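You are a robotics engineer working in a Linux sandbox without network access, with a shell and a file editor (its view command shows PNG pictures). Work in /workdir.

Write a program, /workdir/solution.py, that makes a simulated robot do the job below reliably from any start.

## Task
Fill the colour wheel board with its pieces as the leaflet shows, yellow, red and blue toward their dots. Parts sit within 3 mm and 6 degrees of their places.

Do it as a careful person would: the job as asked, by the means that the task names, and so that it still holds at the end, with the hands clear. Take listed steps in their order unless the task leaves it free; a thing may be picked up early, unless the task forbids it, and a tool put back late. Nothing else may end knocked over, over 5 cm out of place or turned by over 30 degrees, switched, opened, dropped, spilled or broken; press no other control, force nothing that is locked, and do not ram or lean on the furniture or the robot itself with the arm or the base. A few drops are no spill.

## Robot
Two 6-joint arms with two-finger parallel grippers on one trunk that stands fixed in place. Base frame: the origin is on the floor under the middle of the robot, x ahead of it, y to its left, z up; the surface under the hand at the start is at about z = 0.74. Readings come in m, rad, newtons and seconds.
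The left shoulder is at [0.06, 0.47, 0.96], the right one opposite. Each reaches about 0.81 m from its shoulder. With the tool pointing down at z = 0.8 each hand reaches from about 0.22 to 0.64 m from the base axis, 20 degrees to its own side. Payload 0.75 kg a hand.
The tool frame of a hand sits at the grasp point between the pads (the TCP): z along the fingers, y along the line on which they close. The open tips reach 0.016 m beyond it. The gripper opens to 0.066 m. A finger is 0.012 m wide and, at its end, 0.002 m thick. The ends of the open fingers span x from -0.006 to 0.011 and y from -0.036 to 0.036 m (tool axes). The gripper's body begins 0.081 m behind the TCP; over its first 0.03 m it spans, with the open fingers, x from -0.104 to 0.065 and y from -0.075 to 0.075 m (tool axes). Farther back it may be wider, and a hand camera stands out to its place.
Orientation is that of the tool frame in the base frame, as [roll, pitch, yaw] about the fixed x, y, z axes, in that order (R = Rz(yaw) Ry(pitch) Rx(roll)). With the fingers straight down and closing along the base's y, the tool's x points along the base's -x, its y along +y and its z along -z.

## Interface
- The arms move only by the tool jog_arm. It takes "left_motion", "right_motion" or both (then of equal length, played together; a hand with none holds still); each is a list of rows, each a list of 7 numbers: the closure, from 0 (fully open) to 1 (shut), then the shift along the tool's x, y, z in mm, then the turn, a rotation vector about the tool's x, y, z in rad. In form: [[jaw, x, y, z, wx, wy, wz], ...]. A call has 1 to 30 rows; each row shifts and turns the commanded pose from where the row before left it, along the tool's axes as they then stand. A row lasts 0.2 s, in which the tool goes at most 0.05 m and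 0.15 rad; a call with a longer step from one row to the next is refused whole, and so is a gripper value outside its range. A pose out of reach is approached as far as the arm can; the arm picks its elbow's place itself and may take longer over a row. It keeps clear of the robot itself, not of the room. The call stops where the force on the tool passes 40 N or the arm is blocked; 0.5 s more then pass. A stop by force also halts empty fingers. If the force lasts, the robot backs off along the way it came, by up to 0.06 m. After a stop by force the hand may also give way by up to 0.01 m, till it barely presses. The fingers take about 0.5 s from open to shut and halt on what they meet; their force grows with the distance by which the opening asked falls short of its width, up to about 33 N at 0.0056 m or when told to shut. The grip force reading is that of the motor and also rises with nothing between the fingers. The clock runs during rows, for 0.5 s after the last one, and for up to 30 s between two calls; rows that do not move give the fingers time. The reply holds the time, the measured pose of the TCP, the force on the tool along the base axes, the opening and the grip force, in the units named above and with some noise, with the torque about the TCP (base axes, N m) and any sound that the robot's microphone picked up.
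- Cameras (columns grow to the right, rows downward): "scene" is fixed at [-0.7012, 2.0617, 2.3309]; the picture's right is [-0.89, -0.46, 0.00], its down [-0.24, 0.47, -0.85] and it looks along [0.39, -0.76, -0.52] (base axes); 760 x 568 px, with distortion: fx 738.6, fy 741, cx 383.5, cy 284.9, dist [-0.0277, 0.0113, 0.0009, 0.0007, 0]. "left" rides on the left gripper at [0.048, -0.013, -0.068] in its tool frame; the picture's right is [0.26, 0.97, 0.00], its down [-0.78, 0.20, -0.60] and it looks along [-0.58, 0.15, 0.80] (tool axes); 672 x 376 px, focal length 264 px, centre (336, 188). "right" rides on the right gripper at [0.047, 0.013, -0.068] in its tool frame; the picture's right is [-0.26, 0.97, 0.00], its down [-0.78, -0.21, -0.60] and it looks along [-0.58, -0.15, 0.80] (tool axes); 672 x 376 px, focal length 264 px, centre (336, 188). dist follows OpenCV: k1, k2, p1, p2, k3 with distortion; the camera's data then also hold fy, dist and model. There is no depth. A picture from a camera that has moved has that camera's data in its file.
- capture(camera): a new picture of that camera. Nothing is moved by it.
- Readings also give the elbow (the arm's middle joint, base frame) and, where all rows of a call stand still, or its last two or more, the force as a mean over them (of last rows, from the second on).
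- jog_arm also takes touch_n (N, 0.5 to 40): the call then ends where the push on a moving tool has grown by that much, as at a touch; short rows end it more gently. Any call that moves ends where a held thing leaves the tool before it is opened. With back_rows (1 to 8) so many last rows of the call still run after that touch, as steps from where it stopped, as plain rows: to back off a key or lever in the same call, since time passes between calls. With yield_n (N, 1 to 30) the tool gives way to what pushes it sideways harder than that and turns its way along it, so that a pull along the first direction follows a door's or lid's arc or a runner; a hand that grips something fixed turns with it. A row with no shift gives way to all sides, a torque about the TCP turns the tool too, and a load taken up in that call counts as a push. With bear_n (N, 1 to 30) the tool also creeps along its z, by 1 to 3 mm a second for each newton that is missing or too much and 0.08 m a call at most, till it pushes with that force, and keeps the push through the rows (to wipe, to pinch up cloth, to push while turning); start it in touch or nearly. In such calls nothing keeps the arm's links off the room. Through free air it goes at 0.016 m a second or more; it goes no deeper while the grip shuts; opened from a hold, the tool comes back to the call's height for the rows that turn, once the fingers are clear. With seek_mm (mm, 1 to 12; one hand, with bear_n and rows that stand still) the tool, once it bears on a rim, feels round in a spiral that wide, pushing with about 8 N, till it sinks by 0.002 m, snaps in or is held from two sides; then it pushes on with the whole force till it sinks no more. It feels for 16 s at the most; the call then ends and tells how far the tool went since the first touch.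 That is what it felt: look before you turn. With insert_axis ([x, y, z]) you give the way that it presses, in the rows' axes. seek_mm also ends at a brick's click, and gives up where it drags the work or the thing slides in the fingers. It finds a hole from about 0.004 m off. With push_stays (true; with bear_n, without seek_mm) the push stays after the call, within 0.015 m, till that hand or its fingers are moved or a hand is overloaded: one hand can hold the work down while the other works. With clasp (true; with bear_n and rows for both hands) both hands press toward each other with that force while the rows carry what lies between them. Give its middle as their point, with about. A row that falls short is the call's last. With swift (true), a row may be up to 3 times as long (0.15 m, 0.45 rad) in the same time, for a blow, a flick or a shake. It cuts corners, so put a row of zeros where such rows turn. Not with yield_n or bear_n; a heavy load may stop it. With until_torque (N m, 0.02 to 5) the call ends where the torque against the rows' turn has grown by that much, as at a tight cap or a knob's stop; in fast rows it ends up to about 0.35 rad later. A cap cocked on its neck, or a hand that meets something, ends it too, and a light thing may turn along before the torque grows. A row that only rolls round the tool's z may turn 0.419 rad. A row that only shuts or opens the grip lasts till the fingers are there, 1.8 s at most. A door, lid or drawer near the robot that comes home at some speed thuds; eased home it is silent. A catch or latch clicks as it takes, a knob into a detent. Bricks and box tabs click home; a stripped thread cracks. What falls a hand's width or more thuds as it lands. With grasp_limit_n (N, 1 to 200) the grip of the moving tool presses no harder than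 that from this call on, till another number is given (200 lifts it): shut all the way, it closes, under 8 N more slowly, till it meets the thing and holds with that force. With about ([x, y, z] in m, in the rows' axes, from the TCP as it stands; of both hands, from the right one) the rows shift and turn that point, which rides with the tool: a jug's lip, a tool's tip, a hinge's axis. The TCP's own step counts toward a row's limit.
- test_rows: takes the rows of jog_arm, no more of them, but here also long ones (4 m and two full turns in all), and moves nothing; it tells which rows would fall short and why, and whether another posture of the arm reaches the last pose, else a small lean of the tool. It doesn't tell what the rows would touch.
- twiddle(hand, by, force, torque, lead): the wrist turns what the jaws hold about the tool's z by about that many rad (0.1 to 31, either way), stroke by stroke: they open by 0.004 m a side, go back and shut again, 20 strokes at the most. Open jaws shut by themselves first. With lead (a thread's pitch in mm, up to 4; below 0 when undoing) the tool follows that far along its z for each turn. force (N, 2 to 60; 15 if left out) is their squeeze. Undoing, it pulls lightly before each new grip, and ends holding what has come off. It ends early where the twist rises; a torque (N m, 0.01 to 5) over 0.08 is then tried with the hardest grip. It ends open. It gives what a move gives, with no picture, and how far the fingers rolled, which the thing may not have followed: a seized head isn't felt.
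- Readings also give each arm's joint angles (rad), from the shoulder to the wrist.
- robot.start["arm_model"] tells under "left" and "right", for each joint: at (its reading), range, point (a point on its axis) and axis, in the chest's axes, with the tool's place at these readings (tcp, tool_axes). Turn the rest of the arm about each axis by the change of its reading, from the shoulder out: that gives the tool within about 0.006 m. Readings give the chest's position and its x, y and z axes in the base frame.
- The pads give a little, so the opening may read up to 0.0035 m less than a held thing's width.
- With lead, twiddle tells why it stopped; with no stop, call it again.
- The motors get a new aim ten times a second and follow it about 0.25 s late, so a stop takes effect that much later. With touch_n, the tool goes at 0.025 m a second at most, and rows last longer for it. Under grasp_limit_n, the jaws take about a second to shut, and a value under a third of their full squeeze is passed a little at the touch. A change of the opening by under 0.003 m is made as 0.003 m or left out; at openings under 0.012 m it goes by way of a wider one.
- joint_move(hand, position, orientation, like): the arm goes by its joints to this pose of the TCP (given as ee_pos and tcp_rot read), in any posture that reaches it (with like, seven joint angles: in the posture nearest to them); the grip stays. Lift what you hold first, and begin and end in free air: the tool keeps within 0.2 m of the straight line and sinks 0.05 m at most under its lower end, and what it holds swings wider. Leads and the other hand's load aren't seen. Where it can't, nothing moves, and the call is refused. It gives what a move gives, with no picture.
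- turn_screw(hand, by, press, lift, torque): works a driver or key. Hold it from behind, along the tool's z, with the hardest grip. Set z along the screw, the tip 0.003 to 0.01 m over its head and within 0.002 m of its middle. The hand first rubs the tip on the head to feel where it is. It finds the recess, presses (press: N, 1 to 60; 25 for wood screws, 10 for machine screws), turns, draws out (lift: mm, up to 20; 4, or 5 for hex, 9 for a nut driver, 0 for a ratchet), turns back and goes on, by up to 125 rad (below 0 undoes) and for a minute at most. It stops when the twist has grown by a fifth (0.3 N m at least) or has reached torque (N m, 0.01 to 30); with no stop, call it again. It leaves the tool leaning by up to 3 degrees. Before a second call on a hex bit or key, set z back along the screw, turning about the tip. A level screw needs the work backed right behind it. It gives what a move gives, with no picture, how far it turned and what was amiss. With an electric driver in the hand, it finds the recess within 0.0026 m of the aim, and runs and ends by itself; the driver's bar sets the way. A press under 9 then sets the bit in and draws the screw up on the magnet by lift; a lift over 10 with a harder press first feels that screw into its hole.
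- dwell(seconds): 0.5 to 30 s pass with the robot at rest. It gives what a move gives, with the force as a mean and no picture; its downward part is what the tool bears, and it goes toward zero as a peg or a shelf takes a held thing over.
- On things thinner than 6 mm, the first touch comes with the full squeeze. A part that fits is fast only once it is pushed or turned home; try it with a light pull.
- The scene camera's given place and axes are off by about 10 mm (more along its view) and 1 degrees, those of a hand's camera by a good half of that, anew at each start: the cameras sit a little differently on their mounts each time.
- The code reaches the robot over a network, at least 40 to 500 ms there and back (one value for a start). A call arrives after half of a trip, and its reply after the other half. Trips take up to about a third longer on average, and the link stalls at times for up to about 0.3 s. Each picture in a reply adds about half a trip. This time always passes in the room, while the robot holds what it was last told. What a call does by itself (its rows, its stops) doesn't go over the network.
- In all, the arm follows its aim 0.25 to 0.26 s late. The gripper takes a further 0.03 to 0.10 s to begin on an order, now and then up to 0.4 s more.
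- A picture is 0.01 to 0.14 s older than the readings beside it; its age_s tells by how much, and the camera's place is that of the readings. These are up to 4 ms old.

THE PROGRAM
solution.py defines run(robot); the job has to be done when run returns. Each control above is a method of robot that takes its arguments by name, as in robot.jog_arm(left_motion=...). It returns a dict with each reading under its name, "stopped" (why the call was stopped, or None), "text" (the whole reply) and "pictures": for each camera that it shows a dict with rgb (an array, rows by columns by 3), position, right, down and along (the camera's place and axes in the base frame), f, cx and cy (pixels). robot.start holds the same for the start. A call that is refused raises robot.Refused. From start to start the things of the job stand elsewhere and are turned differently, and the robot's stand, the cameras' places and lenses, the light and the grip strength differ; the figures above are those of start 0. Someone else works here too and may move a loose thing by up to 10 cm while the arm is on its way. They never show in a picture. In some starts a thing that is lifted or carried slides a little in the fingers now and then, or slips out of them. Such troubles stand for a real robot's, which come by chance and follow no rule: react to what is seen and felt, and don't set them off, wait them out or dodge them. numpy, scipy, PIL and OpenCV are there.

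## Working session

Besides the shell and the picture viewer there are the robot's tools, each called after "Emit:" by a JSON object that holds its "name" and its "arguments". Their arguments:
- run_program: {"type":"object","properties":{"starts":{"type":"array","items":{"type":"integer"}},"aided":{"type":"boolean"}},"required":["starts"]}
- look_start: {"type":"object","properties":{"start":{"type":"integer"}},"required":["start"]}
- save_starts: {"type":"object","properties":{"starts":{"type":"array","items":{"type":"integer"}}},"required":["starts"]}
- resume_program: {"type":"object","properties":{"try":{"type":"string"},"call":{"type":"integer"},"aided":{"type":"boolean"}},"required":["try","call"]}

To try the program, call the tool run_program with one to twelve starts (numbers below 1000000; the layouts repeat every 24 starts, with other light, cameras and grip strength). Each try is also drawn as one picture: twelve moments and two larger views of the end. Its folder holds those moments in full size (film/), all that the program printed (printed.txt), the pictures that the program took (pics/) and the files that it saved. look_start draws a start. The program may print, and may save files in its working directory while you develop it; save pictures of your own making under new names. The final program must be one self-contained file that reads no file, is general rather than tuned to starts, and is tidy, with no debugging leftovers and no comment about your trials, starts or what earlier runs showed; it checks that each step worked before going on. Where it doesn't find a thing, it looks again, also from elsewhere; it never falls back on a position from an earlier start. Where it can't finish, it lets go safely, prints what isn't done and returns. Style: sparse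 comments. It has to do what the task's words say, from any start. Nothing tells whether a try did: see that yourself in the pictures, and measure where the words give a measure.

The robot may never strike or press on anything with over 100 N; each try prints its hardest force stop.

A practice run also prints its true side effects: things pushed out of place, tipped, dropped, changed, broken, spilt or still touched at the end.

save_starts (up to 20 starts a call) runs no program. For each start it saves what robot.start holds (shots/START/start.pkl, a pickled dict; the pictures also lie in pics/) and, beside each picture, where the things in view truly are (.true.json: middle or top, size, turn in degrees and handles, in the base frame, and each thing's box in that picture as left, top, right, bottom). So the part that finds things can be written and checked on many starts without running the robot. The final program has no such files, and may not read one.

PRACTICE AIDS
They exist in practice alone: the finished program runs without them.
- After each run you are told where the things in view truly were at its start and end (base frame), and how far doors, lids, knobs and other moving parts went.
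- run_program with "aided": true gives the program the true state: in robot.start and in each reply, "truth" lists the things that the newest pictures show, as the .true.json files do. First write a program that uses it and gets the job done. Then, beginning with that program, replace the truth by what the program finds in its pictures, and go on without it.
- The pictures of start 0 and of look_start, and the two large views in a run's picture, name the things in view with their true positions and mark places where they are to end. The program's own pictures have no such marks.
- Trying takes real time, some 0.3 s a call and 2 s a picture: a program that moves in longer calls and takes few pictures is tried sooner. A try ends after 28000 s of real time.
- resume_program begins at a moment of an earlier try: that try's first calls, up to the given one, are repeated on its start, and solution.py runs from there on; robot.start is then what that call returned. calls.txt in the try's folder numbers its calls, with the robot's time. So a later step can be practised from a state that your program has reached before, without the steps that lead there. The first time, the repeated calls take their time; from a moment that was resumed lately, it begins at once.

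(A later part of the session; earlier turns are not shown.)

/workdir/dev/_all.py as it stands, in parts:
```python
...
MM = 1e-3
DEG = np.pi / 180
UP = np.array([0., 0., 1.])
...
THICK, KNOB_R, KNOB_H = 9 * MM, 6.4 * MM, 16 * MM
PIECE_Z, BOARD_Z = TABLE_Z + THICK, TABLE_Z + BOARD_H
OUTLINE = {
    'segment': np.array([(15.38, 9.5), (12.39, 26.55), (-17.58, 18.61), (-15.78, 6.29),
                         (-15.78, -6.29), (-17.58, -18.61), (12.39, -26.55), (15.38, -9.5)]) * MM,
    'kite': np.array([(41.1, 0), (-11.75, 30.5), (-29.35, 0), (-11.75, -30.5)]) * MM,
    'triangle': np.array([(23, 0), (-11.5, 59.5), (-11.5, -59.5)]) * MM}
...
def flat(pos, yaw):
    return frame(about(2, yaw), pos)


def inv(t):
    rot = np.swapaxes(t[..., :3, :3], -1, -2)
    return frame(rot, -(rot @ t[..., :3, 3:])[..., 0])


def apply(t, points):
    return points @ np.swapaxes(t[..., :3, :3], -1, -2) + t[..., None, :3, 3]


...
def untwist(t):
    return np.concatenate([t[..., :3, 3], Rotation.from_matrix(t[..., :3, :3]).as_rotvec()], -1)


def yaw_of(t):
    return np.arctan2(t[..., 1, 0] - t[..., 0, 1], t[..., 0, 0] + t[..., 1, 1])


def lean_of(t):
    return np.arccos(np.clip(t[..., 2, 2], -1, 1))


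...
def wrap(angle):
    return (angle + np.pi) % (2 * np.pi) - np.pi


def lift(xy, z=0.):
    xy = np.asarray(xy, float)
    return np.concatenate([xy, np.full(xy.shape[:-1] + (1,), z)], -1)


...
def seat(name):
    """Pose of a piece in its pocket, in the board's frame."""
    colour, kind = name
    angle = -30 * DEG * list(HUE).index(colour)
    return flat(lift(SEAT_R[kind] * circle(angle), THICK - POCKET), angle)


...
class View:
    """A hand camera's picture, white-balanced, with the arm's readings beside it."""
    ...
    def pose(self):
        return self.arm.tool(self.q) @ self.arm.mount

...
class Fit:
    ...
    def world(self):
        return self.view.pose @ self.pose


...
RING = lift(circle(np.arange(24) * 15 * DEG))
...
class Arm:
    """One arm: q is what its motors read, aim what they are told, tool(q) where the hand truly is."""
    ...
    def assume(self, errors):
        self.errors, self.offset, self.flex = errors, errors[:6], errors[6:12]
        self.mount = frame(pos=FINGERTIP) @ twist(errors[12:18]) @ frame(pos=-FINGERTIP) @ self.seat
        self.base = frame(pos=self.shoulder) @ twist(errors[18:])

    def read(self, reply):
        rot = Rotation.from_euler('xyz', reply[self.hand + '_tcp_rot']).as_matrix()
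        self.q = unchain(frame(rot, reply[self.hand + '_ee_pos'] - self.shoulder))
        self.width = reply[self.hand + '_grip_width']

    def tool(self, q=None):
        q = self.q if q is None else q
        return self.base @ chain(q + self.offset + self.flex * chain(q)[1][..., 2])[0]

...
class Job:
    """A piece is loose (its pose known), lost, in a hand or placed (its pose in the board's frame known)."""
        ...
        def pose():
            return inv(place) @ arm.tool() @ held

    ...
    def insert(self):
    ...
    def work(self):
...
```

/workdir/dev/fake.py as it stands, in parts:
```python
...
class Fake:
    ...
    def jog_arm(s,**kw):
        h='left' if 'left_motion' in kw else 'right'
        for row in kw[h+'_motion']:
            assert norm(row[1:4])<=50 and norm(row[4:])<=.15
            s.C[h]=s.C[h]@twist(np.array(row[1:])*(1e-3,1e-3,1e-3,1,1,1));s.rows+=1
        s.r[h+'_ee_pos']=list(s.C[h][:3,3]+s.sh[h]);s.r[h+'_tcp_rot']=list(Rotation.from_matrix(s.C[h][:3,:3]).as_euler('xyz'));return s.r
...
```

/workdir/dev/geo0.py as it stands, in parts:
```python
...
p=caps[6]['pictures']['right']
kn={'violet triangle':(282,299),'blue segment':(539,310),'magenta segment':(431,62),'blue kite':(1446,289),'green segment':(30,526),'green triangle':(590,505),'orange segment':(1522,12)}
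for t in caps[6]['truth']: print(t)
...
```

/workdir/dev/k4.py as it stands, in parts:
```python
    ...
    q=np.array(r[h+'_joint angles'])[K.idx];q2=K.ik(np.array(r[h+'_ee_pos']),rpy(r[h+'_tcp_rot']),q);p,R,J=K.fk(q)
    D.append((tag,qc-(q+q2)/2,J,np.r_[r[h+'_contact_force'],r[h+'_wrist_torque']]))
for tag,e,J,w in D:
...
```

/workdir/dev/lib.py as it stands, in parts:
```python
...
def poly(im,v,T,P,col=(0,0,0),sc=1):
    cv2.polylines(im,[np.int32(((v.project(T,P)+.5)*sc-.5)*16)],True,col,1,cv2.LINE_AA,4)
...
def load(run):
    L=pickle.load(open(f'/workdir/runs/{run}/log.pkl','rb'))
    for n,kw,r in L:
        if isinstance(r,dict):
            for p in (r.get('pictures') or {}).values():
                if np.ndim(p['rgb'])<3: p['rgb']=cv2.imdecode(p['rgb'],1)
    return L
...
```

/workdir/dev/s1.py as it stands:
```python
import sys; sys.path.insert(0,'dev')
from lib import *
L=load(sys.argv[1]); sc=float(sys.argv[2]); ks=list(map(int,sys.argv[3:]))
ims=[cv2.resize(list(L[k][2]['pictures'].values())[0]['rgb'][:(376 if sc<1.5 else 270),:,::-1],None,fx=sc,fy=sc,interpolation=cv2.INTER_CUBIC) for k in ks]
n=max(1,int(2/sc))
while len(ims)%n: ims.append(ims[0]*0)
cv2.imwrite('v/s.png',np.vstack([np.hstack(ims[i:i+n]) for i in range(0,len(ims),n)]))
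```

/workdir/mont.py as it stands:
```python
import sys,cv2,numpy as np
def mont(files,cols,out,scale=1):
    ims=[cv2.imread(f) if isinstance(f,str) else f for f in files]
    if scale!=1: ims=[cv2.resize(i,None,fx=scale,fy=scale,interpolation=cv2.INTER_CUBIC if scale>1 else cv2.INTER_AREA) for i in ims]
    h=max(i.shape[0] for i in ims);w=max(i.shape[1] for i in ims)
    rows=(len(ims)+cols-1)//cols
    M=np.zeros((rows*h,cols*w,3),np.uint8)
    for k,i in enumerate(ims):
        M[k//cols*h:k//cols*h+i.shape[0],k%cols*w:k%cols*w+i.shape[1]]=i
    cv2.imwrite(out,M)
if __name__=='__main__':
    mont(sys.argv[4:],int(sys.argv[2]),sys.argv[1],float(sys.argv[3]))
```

```bash
cd /workdir && export OMP_NUM_THREADS=1 && python dev/s1.py 013_start18 1 184 189 192 194 203 209 && python - <<'E'
import sys; sys.path.insert(0,'dev')
from lib import *
L=load('013_start18')
for k in range(183,204):
    n,kw,r=L[k]
    t=[t for t in r.get('truth') or [] if t['name']=='blue kite']
    if n=='jog_arm':
        h='left' if 'left_motion' in kw else 'right'
        print(k,h,len(kw[h+'_motion']),r['time'],np.round(r[h+'_ee_pos'],3),np.round(r[h+'_tcp_rot'],2),r[h+'_contact_force'],r[h+'_grip_width'],r[h+'_grasp_force'], r['text'][-100:].replace('\n',' ') if 'sound' in r['text'] or 'heard' in r['text'] else '')
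    else: print(k,n,t and (t[0]['centre'],t[0]['yaw'],t[0]['tilt']))
print(L[191][2]['text'])
E
```

```text
183 left 13 345.3 [0.35 0.29 0.81] [ 3.12 -0.19 -2.77] [1.2, 0.5, 3.9] 0.0277 0.0 
184 capture ([0.331, 0.284, 0.752], -104.0, 0)
185 left 7 348.0 [0.33 0.29 0.77] [ 3.12 -0.18 -2.77] [2.8, -1.8, 4.6] 0.0277 0.1 
186 left 3 349.3 [0.33 0.29 0.77] [ 3.11 -0.19 -2.77] [-1.0, -0.9, 4.0] 0.0277 0.0 
187 left 1 350.4 [0.33 0.29 0.77] [ 3.11 -0.19 -2.76] [-2.8, 0.4, 4.1] 0.0115 33.2 
188 left 7 352.5 [0.33 0.29 0.84] [ 3.11 -0.19 -2.77] [-2.1, 0.3, -7.5] 0.0115 32.7 
189 capture ([0.333, 0.283, 0.822], -105.0, 0)
190 left 17 357.2 [0.43 0.24 0.83] [ 3.08 -0.28  1.42] [-8.4, 8.3, 2.2] 0.0114 32.9 
191 left 17 361.3 [0.48 0.03 0.83] [ 3.04 -0.31 -0.4 ] [-8.9, 10.8, 0.4] 0.0114 32.8 
192 capture ([0.477, 0.029, 0.819], 31.0, 14)
193 left 13 363.7 [0.47 0.04 0.8 ] [ 3.09  0.09 -0.44] [3.4, -3.7, 2.0] 0.0114 32.9 
194 capture ([0.463, 0.045, 0.784], 30.0, 11)
195 left 3 365.1 [0.47 0.04 0.79] [ 3.07  0.1  -0.45] [11.1, -11.2, 9.9] 0.0114 32.7 
196 left 3 366.0 [0.47 0.04 0.79] [ 3.05  0.1  -0.47] [-13.6, 11.0, 9.7] 0.0114 33.1 
197 left 3 366.9 [0.47 0.05 0.79] [ 3.04  0.1  -0.47] [11.6, -12.1, 16.6] 0.0114 33.4 
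198 left 3 367.8 [0.47 0.05 0.79] [ 3.02  0.1  -0.49] [1.1, -2.9, 19.4] 0.0114 33.1 
199 left 5 368.6 [0.47 0.05 0.79] [ 3.01  0.1  -0.48] [-1.1, -0.2, 19.4] 0.0114 32.7 
200 left 5 370.3 [0.47 0.05 0.79] [ 3.02  0.1  -0.49] [4.1, -7.2, 20.8] 0.0114 32.3 
201 left 6 372.2 [0.44 0.   0.98] [ 3.13 -0.63 -0.39] [9.2, -14.8, 1.1] 0.0114 32.7 
202 left 25 378.0 [ 0.35 -0.03  0.89] [2.45 0.17 0.85] [-5.9, 9.6, 1.5] 0.0114 33.2 
203 capture ([0.35, -0.039, 0.886], 104.0, 40)
time: 361.3
left_ee_pos: [0.4764, 0.0307, 0.8307]
left_tcp_rot: [3.037, -0.311, -0.396]
left_contact_force: [-8.9, 10.8, 0.4]
left_wrist_torque: [-0.06, -0.14, -0.01]
left_grip_width: 0.0114
left_grasp_force: 32.8
left_joint angles: [0.822, 0.815, 0.0, 1.105, -0.04, 0.895, -2.712]
left_elbow: [0.2359, 0.2799, 1.122]
right_ee_pos: [0.3531, -0.5318, 1.003]
right_tcp_rot: [-3.096, -0.005, -3.135]
right_contact_force: [4.5, -0.3, -1.2]
right_wrist_torque: [0.01, -0.1, 0.01]
right_grip_width: 0.0275
right_grasp_force: 0.0
right_joint angles: [-0.178, -0.176, 0.0, 1.96, -0.047, 1.358, -0.176]
right_elbow: [0.066, -0.4711, 1.266]
left joints allow a turn about the tool's z of: [0.349, -5.76]
chest position: [-0.0, -0.0001, 0.96]
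chest axes: [[1.0, 0.0, 0.0], [0.0, 1.0, 0.0], [0.0, 0.0, 1.0]]
```

View /workdir/v/s.png

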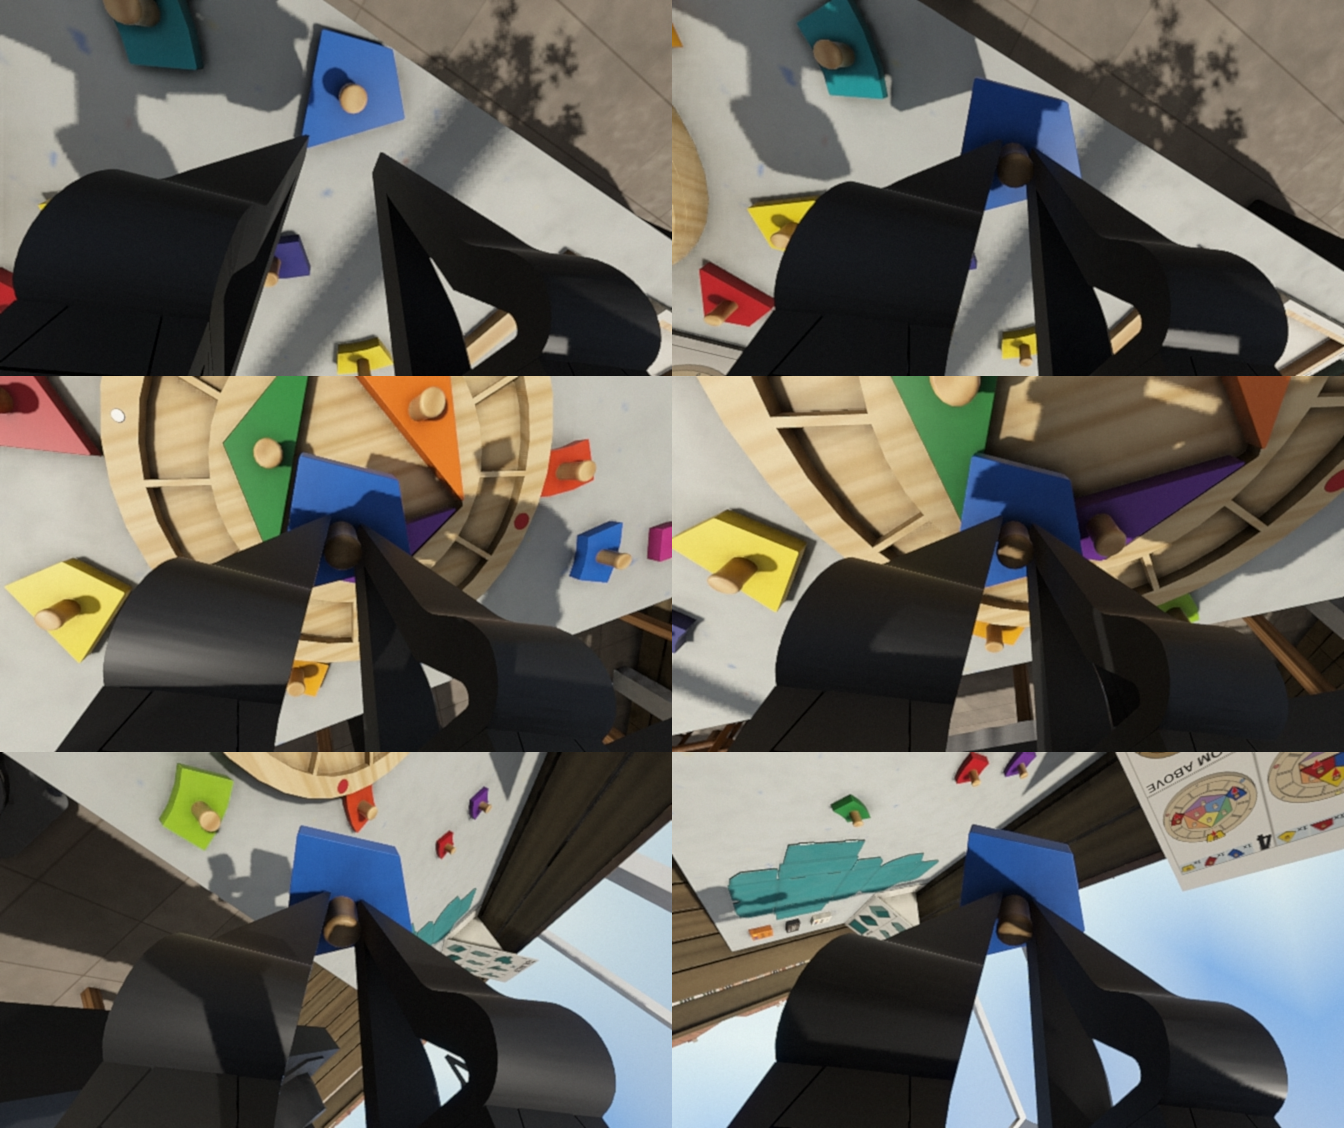

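```bash
cd /workdir && for r in 21 6 0 5 14 18; do echo == $r; grep -B1 "SETBACK.*board cannot" runs/013_start$r/notes.txt | grep -v '^--' | grep -v SETB | cut -c1-120; done; echo; echo NOTWHERE; for r in 21 6 0 5 14 18; do echo == $r; grep -B1 "SETBACK.*\(not where\|been moved\)" runs/013_start$r/notes.txt | grep -v '^--' | cut -c1-120; done
```

```text
== 21
295 board 0.31/251 [ 1.3 -0.3 -0.1 -0.  -0.   0.4]
314 board 0.41/631 [ 0.3  0.5 -0.5 -0.  -0.1  0.1]
334 board 0.41/640 [-0.   0.5 -0.4  0.  -0.   0.1]
352 board 0.38/369 [ 0.5 -0.4  0.2 -0.   0.   0.1]
371 board 0.41/629 [ 0.2  0.  -0.3  0.  -0.1  0. ]
391 board 0.42/641 [-0.1 -0.1 -0.4 -0.  -0.1 -0. ]
407 board 0.32/295 [ 0.3 -0.2  0.   0.  -0.   0.2]
453 board 0.40/291 [ 1.  -0.5  0.3  0.  -0.1 -0.5]
519 board 0.36/440 [ 0.3  0.  -0.  -0.1  0.   0.3]
818 board 0.40/328 [-1.3 -1.1  0.8  0.3  0.   1.1]
835 board 0.42/339 [-0.7  0.   0.4  0.2  0.   0.6]
853 board 0.42/322 [-1.4 -1.1  0.3  0.1  0.   0.7]
== 6
358 board 0.36/604 [ 0.3 -0.4  0.3  0.  -0.   0. ]
375 board 0.38/533 [ 0.4  0.   0.  -0.1 -0.  -0.2]
392 board 0.40/528 [ 0.5  0.   0.1 -0.2 -0.1 -0.2]
409 board 0.39/533 [ 0.4  0.   0.1 -0.2 -0.1 -0. ]
449 board 0.36/404 [ 0.2  0.3 -0.1  0.  -0.  -0. ]
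467 board 0.38/432 [ 0.5 -0.3  1.4 -0.  -0.1  0.1]
523 board 0.41/422 [ 0.   0.1  0.2 -0.  -0.1 -0.7]
542 board 0.39/381 [ 0.2  0.3  0.  -0.1 -0.1 -0.7]
559 board 0.37/377 [-0.2  0.1  0.4 -0.  -0.  -0.8]
== 0
425 board 0.42/442 [-0.9  0.3  0.   0.1 -0.1 -0. ]
== 5
== 14
436 board 0.36/467 [ 0.3 -0.4  0.1  0.1 -0.1  0.1]
488 board 0.37/597 [ 0.1 -0.   0.1  0.1 -0.1 -0.1]
741 board 0.38/293 [ 0.7  0.2 -0.8 -0.   0.   0.3]
793 board 0.38/261 [ 0.5  0.4 -0.5 -0.1  0.   0.2]
== 18
705 board 0.37/339 [ 0.4  0.3  0.5  0.  -0.  -0.9]

NOTWHERE
== 21
461 pick 0.73/104 0 0.7271 -12.6 [ 0.7  1.1  0.   0.   0.  -0.3]
461 SETBACK ('violet', 'segment') it is not where it was
466 pick 0.88/95 0 0.8792 -12.22 [0.3 0.5 0.  0.  0.  0.5]
466 SETBACK ('violet', 'segment') it is not where it was
470 pick 0.87/95 0 0.8649 -12.35 [ 0.1  0.2  0.   0.   0.  -0.3]
470 SETBACK ('violet', 'segment') it is not where it was
563 pick 0.29/77 0 0.2922 0.2124 [  0.6  -0.3  -2.6 -21.8   6.6  -3.5]
563 SETBACK ('orange', 'segment') it is not where it was
862 pick 0.52/89 0 0.1635 -7.334 [ -0.4  -3.5  -3.2 -20.1   1.   -1.6]
862 SETBACK ('amber', 'segment') it is not where it was
== 6
77 pick 0.00/156 0 0 182.9 [-14.2 -17.4  15.5   9.6 -22.4  -3.2]
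77 SETBACK ('violet', 'triangle') it is not where it was
105 pick 0.85/122 0 0.852 -6.776 [4.1 9.8 6.9 3.2 0.5 0.7]
105 SETBACK ('violet', 'triangle') it has been moved
== 0
536 pick 0.00/118 0 0 180.9 [ -9.6   5.    3.  -43.4 -19.7  -6.1]
536 SETBACK ('magenta', 'segment') it is not where it was
== 5
125 pick 0.00/66 0 0 -166.6 [-11.1   2.8  10.6 -15.3  32.2 -20.1]
125 SETBACK ('orange', 'triangle') it is not where it was
593 pick 0.87/94 0 0.875 -2.611 [10.6 -0.4 -6.3 -1.1 -1.6 -1.2]
593 SETBACK ('orange', 'segment') it has been moved
595 pick 0.42/81 0 0.4173 -4.609 [ -0.1   5.5   2.4 -18.6  -2.5   2.4]
595 SETBACK ('orange', 'segment') it has been moved
598 pick 0.67/71 0 0.6655 -3.338 [-0.8 -4.2 -4.5 19.5  4.5 -1.2]
598 SETBACK ('orange', 'segment') it has been moved
== 14
== 18
237 pick 0.00/0 0 0 144.5 [ 4.9 -0.1  0.   0.   0.   4. ]
237 SETBACK ('blue', 'kite') it is not where it was
298 pick 0.64/118 1 0.6402 -0.07987 [ 5.5 17.9  0.   0.   0.   1. ]
298 SETBACK ('red', 'kite') it has been moved
```

```bash
cd /workdir && for r in 21 6 0 5 14 18; do echo == $r; grep -B1 "SETBACK.*\(lie flat\|not go\|made out in\)" runs/013_start$r/notes.txt | grep -v '^--' | cut -c1-120; done; echo; cat runs/013_start*/notes.txt | awk '$2=="held"{s=$0; sub(/.*\[/,"",s); sub(/\].*/,"",s); split(s,a," "); if (a[4]^2+a[5]^2+a[6]^2>25 || a[1]^2+a[2]^2+a[3]^2>9) print}' | cut -c1-100
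```

```text
== 21
494 seated 0.5909 [-0.1  0.2 -0.3] 0.7269 [ 0.   0.1 -2.3 -3.9 -4.  -0.2]
494 SETBACK ('violet', 'segment') it does not lie flat in its pocket
726 entry [4.9 0.  4. ] [  7.1  -0.2 -10.8   0.2]
727 SETBACK ('magenta', 'segment') it does not go into its pocket
== 6
102 seated 0.6944 [-1.2 -2.7 -0.6] 0.5879 [ -5.9 -12.9  -7.5  -0.7   0.9  -0.3]
102 SETBACK ('violet', 'triangle') it does not lie flat in its pocket
== 0
88 seated 0.8568 [-1.4 -2.9 -0.1] 0.9 [-0.5 -3.4 -1.9  0.7  0.3  0. ]
88 SETBACK ('violet', 'triangle') it does not lie flat in its pocket
133 seated 0.6364 [-1.1  2.6 -0.2] 0.9005 [-1.6  2.9  2.  -1.   0.2 -0.1]
133 SETBACK ('orange', 'triangle') it does not lie flat in its pocket
158 seated 0.7004 [-1.   2.7 -0.1] 0.9056 [-1.4  2.9  1.7 -1.3  0.1 -0.1]
158 SETBACK ('orange', 'triangle') it does not lie flat in its pocket
577 entry [ 5.3 -0.   3.7] [  6.7  -0.5 -10.2   0.2]
578 SETBACK ('magenta', 'segment') it does not go into its pocket
== 5
176 seated 0.8206 [-2.9 -2.9 -0.4] 0.878 [-3.1 -2.8  0.7  0.5  0.  -0.3]
176 SETBACK ('blue', 'kite') it does not lie flat in its pocket
306 seated 0.3309 [1.4 0.  0.4] 0.7811 [ -0.2  -0.2   5.9  -0.8 -13.7  -0.2]
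306 SETBACK ('yellow', 'segment') it does not lie flat in its pocket
== 14
93 seated 0.7002 [-2.  -1.7 -0.9] 0.9332 [-2.1 -1.4  1.9  0.2 -1.  -0.6]
93 SETBACK ('violet', 'triangle') it does not lie flat in its pocket
139 slid [ 6.3  3.8 -0.6] [ 3.2 -0.5  9.9 -0.5]
140 SETBACK ('violet', 'triangle') it does not go into its pocket
143 held 0.22/141 0.2082 [-0.   0.1  0.3  0.2  0.1 -0.4] 11.5
143 SETBACK ('violet', 'triangle') it cannot be made out in the fingers
182 seated 0.5271 [-3.2  2.   0.2] 0.7302 [-4.1  2.2  3.2 -1.8 -0.8  0.4]
182 SETBACK ('violet', 'triangle') it does not lie flat in its pocket
205 seated 0.5522 [-1.6  2.2 -0.5] 0.7581 [-1.8  2.6  2.5 -3.1  1.7 -0.6]
205 SETBACK ('violet', 'triangle') it does not lie flat in its pocket
507 held 0.22/81 0.2204 [0.1 1.  0.3 0.1 0.1 1.1] 11.5
507 SETBACK ('violet', 'segment') it cannot be made out in the fingers
768 seated 0.6347 [-0.1 -2.9 -1.4] 0.4939 [ 2.6  4.9 -3.4 -5.6 -0.3 -3.3]
768 SETBACK ('amber', 'segment') it does not lie flat in its pocket
== 18
99 seated 0.7052 [-2.9 -2.6  0.7] 0.8851 [-3.  -3.   2.   0.7  0.2  0.6]
99 SETBACK ('violet', 'triangle') it does not lie flat in its pocket
159 seated 0.7268 [-1.6  2.8 -0.3] 0.7642 [-1.5 -2.3  3.4  1.9 -6.3 -0.8]
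159 SETBACK ('orange', 'triangle') it does not lie flat in its pocket

104 held 0.41/143 0.3877 [-7.9  6.8 -2.2 -3.4 -5.2  3.4] 11.5
146 held 0.34/162 0.3423 [ 1.3 -1.9 -7.7 -1.6 -2.4 -0.5] 11.5
191 held 0.82/78 0.8179 [ 0.2  0.4 -4.3  1.3 -0.8 -0.1] 11.5
212 held 0.75/77 0.7495 [ 0.2  0.7 -4.6  1.9 -0.2  0.8] 11.5
254 held 0.86/95 0.8581 [-1.9 -0.4 -0.1 -1.3  4.7 -1.7] 11.5
380 held 0.80/64 0.8043 [ 1.3 -0.5 -2.8  2.6  0.7  1. ] 11.5
477 held 0.35/74 0.3514 [-0.6 -3.2 -4.   0.2 -0.6  2.8] 11.9
505 held 0.49/74 0.4927 [-1.  -3.3 -3.8 -2.3  1.8  0.2] 11.5
510 held 0.71/73 0.7138 [ 0.4  2.7  1.7  2.8  0.3 -0.3] 11.5
526 held 0.38/89 0.3779 [-3.4 -7.1 -9.5  2.7 -0.4  5.5] 11.5
536 held 0.36/92 0.3616 [ 1.7  2.7 -0.7  0.  -0.1 -4.4] 11.5
547 held 0.50/89 0.4984 [ 1.2  1.7  6.4 -2.5  1.4 -0.9] 11.5
661 held 0.58/74 0.5835 [ 1.  -0.2  3.9  0.4 -0.8  0.1] 11.5
777 held 0.69/92 0.687 [-0.6 -1.9  2.8  8.1 -2.4 -0.7] 11.2
106 held 0.65/119 0.6439 [ 1.1  0.3 -3.5  1.1 -3.7  0.1] 11.5
192 held 0.59/72 0.586 [ -0.2  -0.4  -2.9 -19.9  31.4   1.9] 11.4
307 held 0.67/97 0.6689 [ 0.1  3.2 -0.4  0.3  0.1 -2. ] 11.4
360 held 0.88/49 0.8844 [ 0.  -0.5 -3.  -0.7 -0.1  0. ] 11.5
363 held 0.82/49 0.8108 [-0.2  0.1  4.1 -0.1 -0.3  1. ] 11.5
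443 held 0.74/46 0.7187 [-1.3 -0.5 -4.7 -0.3 -2.5 -0.3] 11.4
466 held 0.73/42 0.7265 [-0.3 -0.8  1.5  1.  -6.2 -0.6] 11.5
515 held 0.77/93 0.7706 [-6.5  7.6 -0.9  1.4  0.3 10.6] 11.4
517 held 0.57/89 0.5673 [-0.3  0.2  1.3  7.5  5.   2.6] 11.4
328 held 0.72/48 0.6919 [-0.2 -0.2 -3.5  1.4 -0.1  0.5] 11.4
348 held 0.74/47 0.7125 [-0.1  0.2 -3.9  2.  -0.3  0.5] 11.4
385 held 0.72/47 0.6873 [-0.1  0.1 -3.6  2.2  0.3  0.1] 11.4
422 held 0.70/47 0.7041 [ 0.3  0.8 -3.2 -0.3  0.5 -0. ] 11.7
503 held 0.69/58 0.6946 [-0.1  1.1 -1.2 10.5  2.4  1. ] 11.4
695 held 0.69/49 0.6792 [-0.1 -0.2  3.5  4.5 -6.3  0.7] 11.7
457 held 0.71/46 0.6964 [  6.3  -0.   -1.1   0.2 -25.2  -1.6] 11.2
459 held 0.74/45 0.7355 [-0.4  0.2  4.   1.6  1.4  0.7] 11.5
492 held 0.48/57 0.4616 [ 0.9 -0.3 -1.9  1.8 -9.5 -2.5] 11.5
483 held 0.70/88 0.6983 [ 1.  -1.5 -3.9  0.9 -1.1 -0.9] 11.3
```

```bash
cd /workdir && cp -r src src_v2 && mkdir -p cases && cat > dev/dump.py <<'E'
# replay a run with the program that made it; dump vision cases
import sys,pickle,json,cv2,numpy as np,glob,os
run,srcdir=sys.argv[1],sys.argv[2]
exec(''.join(open(f).read() for f in sorted(glob.glob(f'/workdir/{srcdir}/[a-y]_*.py'))))
L=pickle.load(open(f'/workdir/runs/{run}/log.pkl','rb'))
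class Refused(Exception): pass
class End(BaseException): pass
def dec(r):
    if isinstance(r,dict) and r.get('pictures'): return dict(r,pictures={c:dict(p,rgb=cv2.imdecode(p['rgb'],1)) for c,p in r['pictures'].items()})
    return r
class Replay:
    Refused=Refused
    def __init__(s): s.start=dec(L[0][2]);s.k=0
    def _next(s,name):
        s.k+=1
        if s.k>=len(L) or L[s.k][0]!=name: raise End(s.k)
        if isinstance(L[s.k][2],str): raise Refused(L[s.k][2])
        return dec(L[s.k][2])
    def capture(s,**kw): return s._next('capture')
    def jog_arm(s,**kw): return s._next('jog_arm')
R=Replay();C=[]
DEVS = np.array([1e3, 1e3, 1e3, 57.3, 57.3, 57.3])
def truth_of(n): return None
_vi=View.__init__
def vi(s,p,a):
    s.k=R.k;s.white0=a.white.copy();_vi(s,p,a)
View.__init__=vi
def note(tag,fit=None,*a):
    if tag in('held','board','pick','seated','search'):
        fr=sys._getframe(1).f_locals
        view=fr['view'];arm=view.arm
        c=dict(run=run,tag=tag,k=view.k,hand=arm.hand,errors=arm.errors.copy(),seat=arm.seat.copy(),white=view.white0,q=view.q,width=view.width,name=J.name,
               truth={t['name']:t for t in L[view.k][2].get('truth') or []},held=None if J.holder is not arm else J.held.copy(),
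               board=J.board.pose.copy(),placed={n:p.pose.copy() for n,p in J.placed.items()},loose={n:p.pose.copy() for n,p in J.loose.items()},
               paints=dict(J.paints),hues=dict(J.hues),pose=fit.pose if fit else None,score=fit.score if fit else None)
        if tag=='board': c['start']=fr['start']
        if tag=='pick': c['guess']=fr['piece'].pose
        if tag=='seated': c.update(place=fr['place'],name=sys._getframe(2).f_locals['name'],sunk=fr['sunk'].fit.pose,free=fr['free'].fit.pose,boardfit=sys._getframe(2).f_locals['fit'].pose)
        C.append(c)
J=Job(R)
try: J.work()
except End as e: print('end',e)
print(run,R.k,len(L),len(C))
pickle.dump(C,open(f'cases/{run}.pkl','wb'))
E
export OMP_NUM_THREADS=1; time (for g in "21 6 0" "5 18 14"; do (for n in $g; do python dev/dump.py 013_start$n src_v2 | tail -1; done) & done; wait)
```

```text
Traceback (most recent call last):
  File "/workdir/dev/dump.py", line 5, in <module>
    L=pickle.load(open(f'/workdir/runs/{run}/log.pkl','rb'))
                  ~~~~^^^^^^^^^^^^^^^^^^^^^^^^^^^^^^^^^^^^^
FileNotFoundError: [Errno 2] No such file or directory: '/workdir/runs/<function run at 0x7f4d40b97600>/log.pkl'
Traceback (most recent call last):
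  File "/workdir/dev/dump.py", line 5, in <module>
    L=pickle.load(open(f'/workdir/runs/{run}/log.pkl','rb'))
                  ~~~~^^^^^^^^^^^^^^^^^^^^^^^^^^^^^^^^^^^^^
FileNotFoundError: [Errno 2] No such file or directory: '/workdir/runs/<function run at 0x7feb7d797600>/log.pkl'
Traceback (most recent call last):
  File "/workdir/dev/dump.py", line 5, in <module>
    L=pickle.load(open(f'/workdir/runs/{run}/log.pkl','rb'))
                  ~~~~^^^^^^^^^^^^^^^^^^^^^^^^^^^^^^^^^^^^^
FileNotFoundError: [Errno 2] No such file or directory: '/workdir/runs/<function run at 0x7f93ef4a3600>/log.pkl'
Traceback (most recent call last):
  File "/workdir/dev/dump.py", line 5, in <module>
    L=pickle.load(open(f'/workdir/runs/{run}/log.pkl','rb'))
                  ~~~~^^^^^^^^^^^^^^^^^^^^^^^^^^^^^^^^^^^^^
FileNotFoundError: [Errno 2] No such file or directory: '/workdir/runs/<function run at 0x7feddbcf3600>/log.pkl'
Traceback (most recent call last):
  File "/workdir/dev/dump.py", line 5, in <module>
    L=pickle.load(open(f'/workdir/runs/{run}/log.pkl','rb'))
                  ~~~~^^^^^^^^^^^^^^^^^^^^^^^^^^^^^^^^^^^^^
FileNotFoundError: [Errno 2] No such file or directory: '/workdir/runs/<function run at 0x7f7598307600>/log.pkl'
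Traceback (most recent call last):
  File "/workdir/dev/dump.py", line 5, in <module>
    L=pickle.load(open(f'/workdir/runs/{run}/log.pkl','rb'))
                  ~~~~^^^^^^^^^^^^^^^^^^^^^^^^^^^^^^^^^^^^^
FileNotFoundError: [Errno 2] No such file or directory: '/workdir/runs/<function run at 0x7f74e3277600>/log.pkl'

real	0m1.349s
user	0m2.405s
sys	0m0.220s
```

```bash
cd /workdir && sed -i 's/^run,srcdir=/RUN,srcdir=/; s/{run}/{RUN}/g; s/run=run,/run=RUN,/; s/^print(run,/print(RUN,/' dev/dump.py && export OMP_NUM_THREADS=1; time (for g in "21 6 0" "5 18 14"; do (for n in $g; do python dev/dump.py 013_start$n src_v2 | tail -1; done) & done; wait)
```

```text
013_start5 625 627 238
013_start21 891 893 360
013_start18 738 740 226
013_start6 757 759 276
013_start0 690 692 262
013_start14 836 838 313
real	6m2.381s
user	11m49.428s
sys	0m7.034s
```

```bash
cd /workdir && cat > dev/cs.py <<'E'
from lib import *
import copy,functools
@functools.lru_cache(8)
def rawlog(run): return pickle.load(open(f'/workdir/runs/{run}/log.pkl','rb'))
class St:
    def __init__(s,run): s.start=rawlog(run)[0][2]
def cases(pat,tag=None): return [c for f in sorted(glob.glob(f'/workdir/cases/{pat}.pkl')) for c in pickle.load(open(f,'rb')) if tag in(None,c['tag'])]
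def view_of(c):
    a=Arm(St(c['run']),c['hand']);a.seat=c['seat'];a.assume(c['errors']);a.white=c['white'];a.q=c['q'];a.width=c['width']
    p=rawlog(c['run'])[c['k']][2]['pictures'][c['hand']]
    return View(dict(p,rgb=cv2.imdecode(p['rgb'],1)),a)
def arm_of(c):
    a=Arm(St(c['run']),c['hand']);a.seat=c['seat'];a.assume(c['errors']);a.q=c['q'];a.width=c['width'];return a
CEN={'segment':-1.1,'kite':5.85,'triangle':5.75}
def tr(c,name=None):
    return c['truth'].get(' '.join(name or c['name']))
def vs_truth(c,world,name=None):
    name=name or c['name'];t=tr(c,name)
    if not t: return None
    cen=apply(world,np.array([[CEN[name[1]]*MM,0,3.5*MM]]))[0]
    d=world[:3,:3].T@(cen-t['centre'])*1e3
    return np.r_[d,wrap(np.arctan2(world[1,0],world[0,0])-(t['yaw']+90)*DEG)/DEG,lean_of(world)/DEG-t['tilt']]
def draw(im,v,pose,kind,col,sc=1):
    poly(im,v,pose,lift(OUTLINE[kind]),col,sc);poly(im,v,pose,KNOB_R*RING+KNOB_H*UP,col,sc)
def sheet(ims,n,name='v/s.png'):
    ims=list(ims)
    while len(ims)%n: ims.append(ims[0]*0)
    cv2.imwrite(name,np.vstack([np.hstack(ims[i:i+n]) for i in range(0,len(ims),n)]))
E
cat > dev/h1.py <<'E'
from cs import *
for f in sorted(glob.glob('cases/013*.pkl')):
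    C=[c for c in pickle.load(open(f,'rb')) if c['tag']=='seated']
    E=[]
    for c in C:
        for n in c['placed']:
            t=tr(c,n)
            if t and n[1]=='segment' and t['tilt']==0: E.append(np.array(t['centre'][:2])-apply(seat(n),np.array([[-1.1e-3,0,0]]))[0,:2])
    B=flat(lift(np.median(E,0),BOARD_Z),0);print(f,B[:2,3]*1e3)
    for c in C:
        n=c['name'];t=tr(c)
        if n[1]!='segment' and c['k']<450 and t:
            s=B@seat(n);d=(s[:3,:3].T@(np.array(t['centre'])-s[:3,3]))*1e3-(CEN[n[1]],0,3.5)
            print('  ',c['k'],n,'true',np.round(d,1),round(wrap((t['yaw']+90)*DEG-yaw_of(s))/DEG),t['tilt'],'sunk',(untwist(inv(c['place'])@c['sunk'])*DEVS)[[0,1,5]].round(1))
E
python dev/h1.py
```

```text
cases/013_start0.pkl [ 445. -100.]
   62 ('green', 'triangle') true [-1.  -1.7  0. ] 0 0 sunk [-0.6 -1.3 -0.1]
   88 ('violet', 'triangle') true [-1. -3.  0.] 0 0 sunk [-1.4 -2.9 -0.1]
   111 ('violet', 'triangle') true [-1.  0.  0.] 0 0 sunk [-0.3 -0.5  0. ]
   133 ('orange', 'triangle') true [-1.3  3.1  0. ] 0 0 sunk [-1.1  2.6 -0.2]
   158 ('orange', 'triangle') true [-1.3  3.1  0. ] 0 0 sunk [-1.   2.7 -0.1]
   178 ('orange', 'triangle') true [ 0.3 -0.1  0. ] 0 0 sunk [ 0.4 -0.3 -0. ]
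   215 ('blue', 'kite') true [ 0.7 -0.4  0. ] 0 0 sunk [ 1.2 -0.1  0.1]
   248 ('red', 'kite') true [-0.7  0.8  0. ] 0 0 sunk [-0.5  0.6 -0.1]
   283 ('yellow', 'kite') true [ 0.9 -0.   0. ] 1 0 sunk [ 1.2 -0.3  0.5]
cases/013_start14.pkl [545.   0.]
   93 ('violet', 'triangle') true [-1.9 -2.   0. ] -1 0 sunk [-2.  -1.7 -0.9]
   153 ('green', 'triangle') true [-1.  -1.7  0. ] 0 0 sunk [-0.5 -0.6 -0.4]
   182 ('violet', 'triangle') true [-3.9  3.   0. ] 1 0 sunk [-3.2  2.   0.2]
   205 ('violet', 'triangle') true [-1.9  3.   0. ] 0 0 sunk [-1.6  2.2 -0.5]
   225 ('violet', 'triangle') true [0.1 0.  0. ] 0 0 sunk [-0.4  0.1  0.2]
   246 ('orange', 'triangle') true [ 0.3 -0.1  0. ] 0 0 sunk [ 0.2 -0.8 -0.4]
   272 ('green', 'triangle') true [ 0.8 -0.7  0. ] 0 0 sunk [ 0.  -0.6 -0.6]
   276 ('violet', 'triangle') true [1.1 0.  0. ] 0 0 sunk [ 0.1  0.  -0. ]
   274 ('orange', 'triangle') true [ 0.3 -0.1  0. ] 0 0 sunk [ 0.3 -0.1 -0.1]
   272 ('blue', 'kite') true [-1.2 -1.6  0. ] -1 0 sunk [-1.  -1.5 -0.9]
   298 ('red', 'kite') true [ 1.2 -0.5  0. ] 0 0 sunk [ 0.8 -0.6 -0.3]
   335 ('yellow', 'kite') true [-0.1 -0.   0. ] 0 0 sunk [-0.2  0.3  0. ]
cases/013_start18.pkl [495.    0.1]
   99 ('violet', 'triangle') true [-3.  -2.9  0. ] 1 0 sunk [-2.9 -2.6  0.7]
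   121 ('violet', 'triangle') true [-1.  -2.9  0. ] 0 0 sunk [-0.9 -2.4 -0. ]
   159 ('orange', 'triangle') true [-1.3  3.1  0. ] 0 0 sunk [-1.6  2.8 -0.3]
   181 ('orange', 'triangle') true [ 0.3 -0.2  0. ] 0 0 sunk [ 0.7 -0.2 -0.2]
   322 ('red', 'kite') true [-1.3 -1.9  0. ] 1 0 sunk [-1.4 -1.   1. ]
   349 ('orange', 'triangle') true [ 0.3 -0.2  0. ] 0 0 sunk [ 0.5 -0.  -0. ]
   349 ('red', 'kite') true [-1.3 -1.9  0. ] 1 0 sunk [-1.  -1.5  0.5]
   349 ('yellow', 'kite') true [-0.   0.9  0. ] 0 0 sunk [-0.3  1.  -0.1]
cases/013_start21.pkl [545.   -0.1]
   99 ('violet', 'triangle') true [ 1.1 -0.1  0. ] 0 0 sunk [0.4 0.  0.1]
   121 ('orange', 'triangle') true [-0.7  0.4  0. ] 0 0 sunk [-0.4  0.   0.6]
   142 ('blue', 'kite') true [ 0.2 -1.3  0. ] 0 0 sunk [ 0.2 -1.4  0.1]
   164 ('red', 'kite') true [0.6 0.4 0. ] 0 0 sunk [ 0.5 -0.6 -0.1]
   188 ('yellow', 'kite') true [0.9 1.1 0. ] 0 0 sunk [0.5 1.5 0.1]
cases/013_start5.pkl [495.  50.]
   122 ('violet', 'triangle') true [0. 1. 0.] 0 0 sunk [-0.3  0.9  0. ]
   153 ('orange', 'triangle') true [-0.1  1.2  0. ] 0 0 sunk [-0.1 -0.9  0.1]
   176 ('blue', 'kite') true [-3.1 -2.9  0. ] 0 0 sunk [-2.9 -2.9 -0.4]
   197 ('blue', 'kite') true [-0.7 -0.8  0. ] 0 0 sunk [ 0.1 -1.3  0.2]
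   216 ('red', 'kite') true [0.7 0.4 0. ] 0 0 sunk [-0.  -0.2  0.3]
   239 ('yellow', 'kite') true [-0.  1.  0.] 0 0 sunk [ 0.4  1.4 -0.2]
cases/013_start6.pkl [545.1  50. ]
   102 ('violet', 'triangle') true [-1.8 -3.   0. ] 0 0 sunk [-1.2 -2.7 -0.6]
   150 ('orange', 'triangle') true [ 0.2 -0.2  0. ] 0 0 sunk [0.  0.5 0.2]
   192 ('blue', 'kite') true [-0.7 -0.7  0. ] 1 0 sunk [-0.1 -1.1  0.8]
   212 ('red', 'kite') true [ 1.2 -0.5  0. ] 0 0 sunk [0.3 0.4 0.2]
   234 ('yellow', 'kite') true [-1.2  1.   0. ] -2 0 sunk [-1.4  0.9 -1.4]
```

```bash
cd /workdir && cat > dev/h2.py <<'E'
from cs import *
BY={'21':(545,0),'6':(545,50),'0':(445,-100),'5':(495,50),'18':(495,0),'14':(545,0)}
for f in sorted(glob.glob('cases/013*.pkl')):
    C=pickle.load(open(f,'rb'));run=C[0]['run'];L=rawlog(run);B=flat(lift(np.array(BY[run[9:]])*MM,BOARD_Z),0)
    for i,c in enumerate(C):
        if c['tag']=='seated' and c['name'][1]!='segment' and i>3 and C[i-2]['tag']=='board' and C[i-3]['tag']=='held' and C[i-1]['k']==c['k'] and tr(c):
            n=c['name'];b,h=C[i-2],C[i-3];a=arm_of(b);place=a.tool()@a.mount@b['pose']@seat(n);held=a.mount@h['pose']
            e=vs_truth(h,a.tool()@held);pe=(untwist(inv(B@seat(n))@place)*DEVS)[[0,1,5]]
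            o=[]
            for k in range(c['k']-4,c['k']-1):
                a.read(L[k][2]);o.append((inv(place)@a.tool()@held)[:3,3]*1e3)
            t=tr(c);s=B@seat(n);d=(s[:3,:3].T@(np.array(t['centre'])-s[:3,3]))*1e3-(CEN[n[1]],0,3.5)
            print(run[9:],c['k'],n[0][:3],n[1][:3],c['hand'][0],'rel.err',None if e is None else (e[:2]-pe[:2]).round(1),'z,yaw,tilt',None if e is None else (e[2:]-(0,pe[2],0)).round(1),'|',*[x.round(1) for x in o],'true',d[:2].round(1))
E
python dev/h2.py
```

```text
0 62 gre tri r rel.err [-0.3  0.6] z,yaw,tilt [-0.8 -0.4 -2.3] | [ 1.  -0.1  0. ] [-0.2 -1.5  1. ] [ 0.2 -1.6  3. ] true [-1.  -1.7]
0 88 vio tri r rel.err [-0.5  0.2] z,yaw,tilt [ 0.6 -0.1 -0.6] | [ 0.2 -2.6  1. ] [ 0.1 -2.5  1.2] [-0.  -2.4  1.3] true [-1. -3.]
0 111 vio tri r rel.err [-0.4 -3.1] z,yaw,tilt [-2.1  1.2  0.2] | [ 1.2 -2.1  0.3] [ 1.  -1.9  0.4] [ 1.4 -2.3  0.6] true [-1. -0.]
0 133 ora tri r rel.err [-0.   0.3] z,yaw,tilt [-0.3  0.1  0.6] | [0.3 3.  0.7] [-0.4  3.   0.7] [-0.8  3.5  0.5] true [-1.3  3.1]
0 158 ora tri r rel.err [0.2 0.2] z,yaw,tilt [-0.   0.3  0.3] | [-0.3  2.9  0.3] [-0.6  3.   0.3] [-0.6  3.3 -0.3] true [-1.3  3.1]
0 178 ora tri r rel.err [ 0.4 -0.8] z,yaw,tilt [-1.1 -0.1 -0.1] | [ 1.5 -0.7  0.9] [ 1.2 -0.6  0.9] [ 1.3 -0.7  0.9] true [ 0.3 -0.1]
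0 215 blu kit r rel.err [ 0.4 -0.2] z,yaw,tilt [0.1 0.2 0.3] | [ 2.2  0.1 -0.8] [ 1.8  0.4 -0.6] [ 1.8  0.4 -0.4] true [ 0.7 -0.4]
0 248 red kit r rel.err [ 0.7 -0. ] z,yaw,tilt [-0.6  0.3 -0.1] | [ 0.7  1.4 -0.6] [ 0.6  1.3 -0.4] [ 0.   1.2 -0.4] true [-0.7  0.8]
0 283 yel kit r rel.err [ 0.3 -0.5] z,yaw,tilt [-1.2 -0.4  0.5] | [ 1.7 -1.3  0.5] [ 1.4 -1.4  1.7] [ 1.4 -1.1  2.9] true [0.9 0. ]
14 93 vio tri r rel.err [0.4 0.5] z,yaw,tilt [1.  0.1 1.5] | [ 0.2 -1.5  0. ] [-1.3 -3.   5.2] [-1.7 -2.9  5.7] true [-1.9 -2. ]
14 182 vio tri l rel.err [0.  0.2] z,yaw,tilt [ 0.2 -0.5  0.5] | [ 0.6  1.  -0.3] [-1.3  3.2  7.6] [-1.3  3.3  7.5] true [-3.9  3. ]
14 205 vio tri l rel.err [ 0.6 -0.3] z,yaw,tilt [-0.7  0.2  1.4] | [ 1.1  1.8 -0.5] [0.  2.4 2.4] [-0.8  3.2  2.3] true [-1.9  3. ]
14 225 vio tri l rel.err [ 1.2 -0.8] z,yaw,tilt [-2.7  0.1 -1.4] | [2.2 0.3 0.3] [1.9 0.1 1.1] [2.  0.1 1.1] true [ 0.1 -0. ]
14 246 ora tri r rel.err [ 0.4 -0.7] z,yaw,tilt [-0.2  0.3 -0.3] | [ 1.1 -1.1  0.8] [ 1.  -1.3  2.6] [ 0.3 -1.9  2.7] true [ 0.3 -0.1]
14 298 red kit l rel.err [0.3 0. ] z,yaw,tilt [-1.7 -0.4 -0.7] | [ 1.3  0.  -0.4] [ 0.8 -0.3 -0.5] [-0.1  0.2  0.2] true [ 1.2 -0.5]
14 335 yel kit l rel.err [0.2 0.4] z,yaw,tilt [-1.6  0.1 -0.3] | [ 0.5  1.7 -0.7] [ 0.3  1.2 -0.9] [-0.2  1.8 -0.8] true [-0.1  0. ]
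18 99 vio tri r rel.err [ 1.  -0.6] z,yaw,tilt [-1.1 -0.9 -0.4] | [ 1.1 -1.9  0.8] [ 0.3 -2.3  3.5] [-0.  -2.3  3.9] true [-3. -3.]
18 121 vio tri r rel.err [ 0.9 -0.7] z,yaw,tilt [-0.9 -0.  -1.9] | [ 0.7 -2.9  1. ] [ 0.3 -3.2  1.5] [ 0.1 -3.6  2. ] true [-1. -3.]
18 159 ora tri r rel.err [ 0.  -1.3] z,yaw,tilt [ 1.6 -0.2 -0.3] | [ 0.7 -0.3  0.8] [-0.5  1.2  3.4] [-0.7  1.7  3.4] true [-1.3  3.1]
18 181 ora tri r rel.err [-0.  -0.8] z,yaw,tilt [ 1.5 -0.2  0. ] | [ 1.8 -1.3  0.4] [ 1.7 -1.3  0.3] [ 1.1 -1.7 -0.5] true [ 0.3 -0.1]
18 322 red kit l rel.err [0.3 0.9] z,yaw,tilt [-0.7 -0.1  0.5] | [ 0.8  0.1 -1.6] [-1.5 -0.9  0.5] [-0.9 -0.2  0.9] true [-1.4 -2. ]
21 99 vio tri r rel.err [ 0.3 -0.4] z,yaw,tilt [ 0.8 -0.2 -0.5] | [ 0.8 -0.   1. ] [0.5 0.2 0.7] [0.7 0.2 1.2] true [ 1.1 -0. ]
21 121 ora tri r rel.err [ 0.2 -0.4] z,yaw,tilt [ 0.8 -0.1 -0.4] | [ 1.2 -0.6  1.2] [ 0.8 -0.6  2.8] [0.6 0.2 2.5] true [-0.6  0.4]
21 142 blu kit l rel.err [0.9 0.6] z,yaw,tilt [ 0.4 -0.6  1.8] | [ 2.1 -0.8  0.9] [ 0.7 -1.7  4.6] [-0.8 -2.2  8.7] true [ 0.2 -1.3]
21 164 red kit l rel.err [0.7 0. ] z,yaw,tilt [-0.9  0.2 -0.3] | [ 1.3 -0.6  0.5] [ 1.  -0.1  3.1] [1.  1.4 6. ] true [0.7 0.4]
21 188 yel kit l rel.err [-0.2  0.3] z,yaw,tilt [-0.2 -0.4  0.4] | [ 0.8  1.1 -1. ] [ 0.6  1.2 -0.9] [1.9 0.4 2.9] true [0.9 1. ]
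5 122 vio tri l rel.err [-0.2  0.3] z,yaw,tilt [-0.1 -0.  -0.1] | [1.4 0.7 0.6] [0.7 1.2 0.3] [ 0.7  1.4 -1.7] true [0. 1.]
5 153 ora tri r rel.err [ 0.2 -0.3] z,yaw,tilt [ 1.9  0.2 -0.7] | [1. 1. 1.] [0.7 1.  2.6] [1.  1.9 3.4] true [-0.1  1.2]
5 176 blu kit l rel.err [0.4 0.2] z,yaw,tilt [-0.3  0.3 -0.6] | [ 0.9 -1.5 -0.3] [-1.5 -2.1  4.3] [-1.6 -2.1  4.2] true [-3.1 -2.9]
5 197 blu kit l rel.err [0.3 0.5] z,yaw,tilt [-1.2 -0.1 -1.5] | [ 1.4 -0.8 -0.9] [ 0.8 -0.8 -1.2] [ 1.9 -0.5 -2. ] true [-0.7 -0.8]
5 216 red kit l rel.err [ 0.5 -0.4] z,yaw,tilt [-1.2 -1.   0.3] | [ 2.2 -0.4 -0.4] [ 1.5 -0.8 -0.3] [ 1.5 -0.6 -0. ] true [0.7 0.4]
5 239 yel kit l rel.err [0.1 0.4] z,yaw,tilt [-0.5 -0.  -0.6] | [ 1.6  1.1 -0.7] [ 1.3  1.1 -0.7] [ 1.4  1.1 -0.6] true [-0.  1.]
6 102 vio tri r rel.err [-0.7 -0.8] z,yaw,tilt [-0.4  0.9  1. ] | [-0.8 -3.8 -1.1] [-1.3 -4.6  2.2] [-1.4 -4.7  2.4] true [-1.9 -3. ]
6 150 ora tri r rel.err [0.1 0.8] z,yaw,tilt [ 1.   0.3 -0.3] | [ 1.3  0.8 -0.8] [1.1 1.2 2.7] [0.4 1.3 1.1] true [ 0.3 -0.1]
6 192 blu kit l rel.err [0.8 0.2] z,yaw,tilt [-1.  -0.   0.9] | [2.4 0.  0.2] [ 1.3 -0.4  1.4] [ 1.  -0.5  1.7] true [-0.7 -0.8]
6 212 red kit l rel.err [0.2 0.5] z,yaw,tilt [-1.7 -0.6  0.2] | [ 1.5 -0.   0.4] [ 1.3 -0.   0.5] [1.2 0.1 0.6] true [ 1.2 -0.5]
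6 234 yel kit l rel.err [ 0.7 -0.3] z,yaw,tilt [-0.9 -0.3 -0.8] | [ 1.   1.4 -1. ] [ 0.6  1.3 -1.1] [ 1.   0.9 -1. ] true [-1.1  1. ]
```

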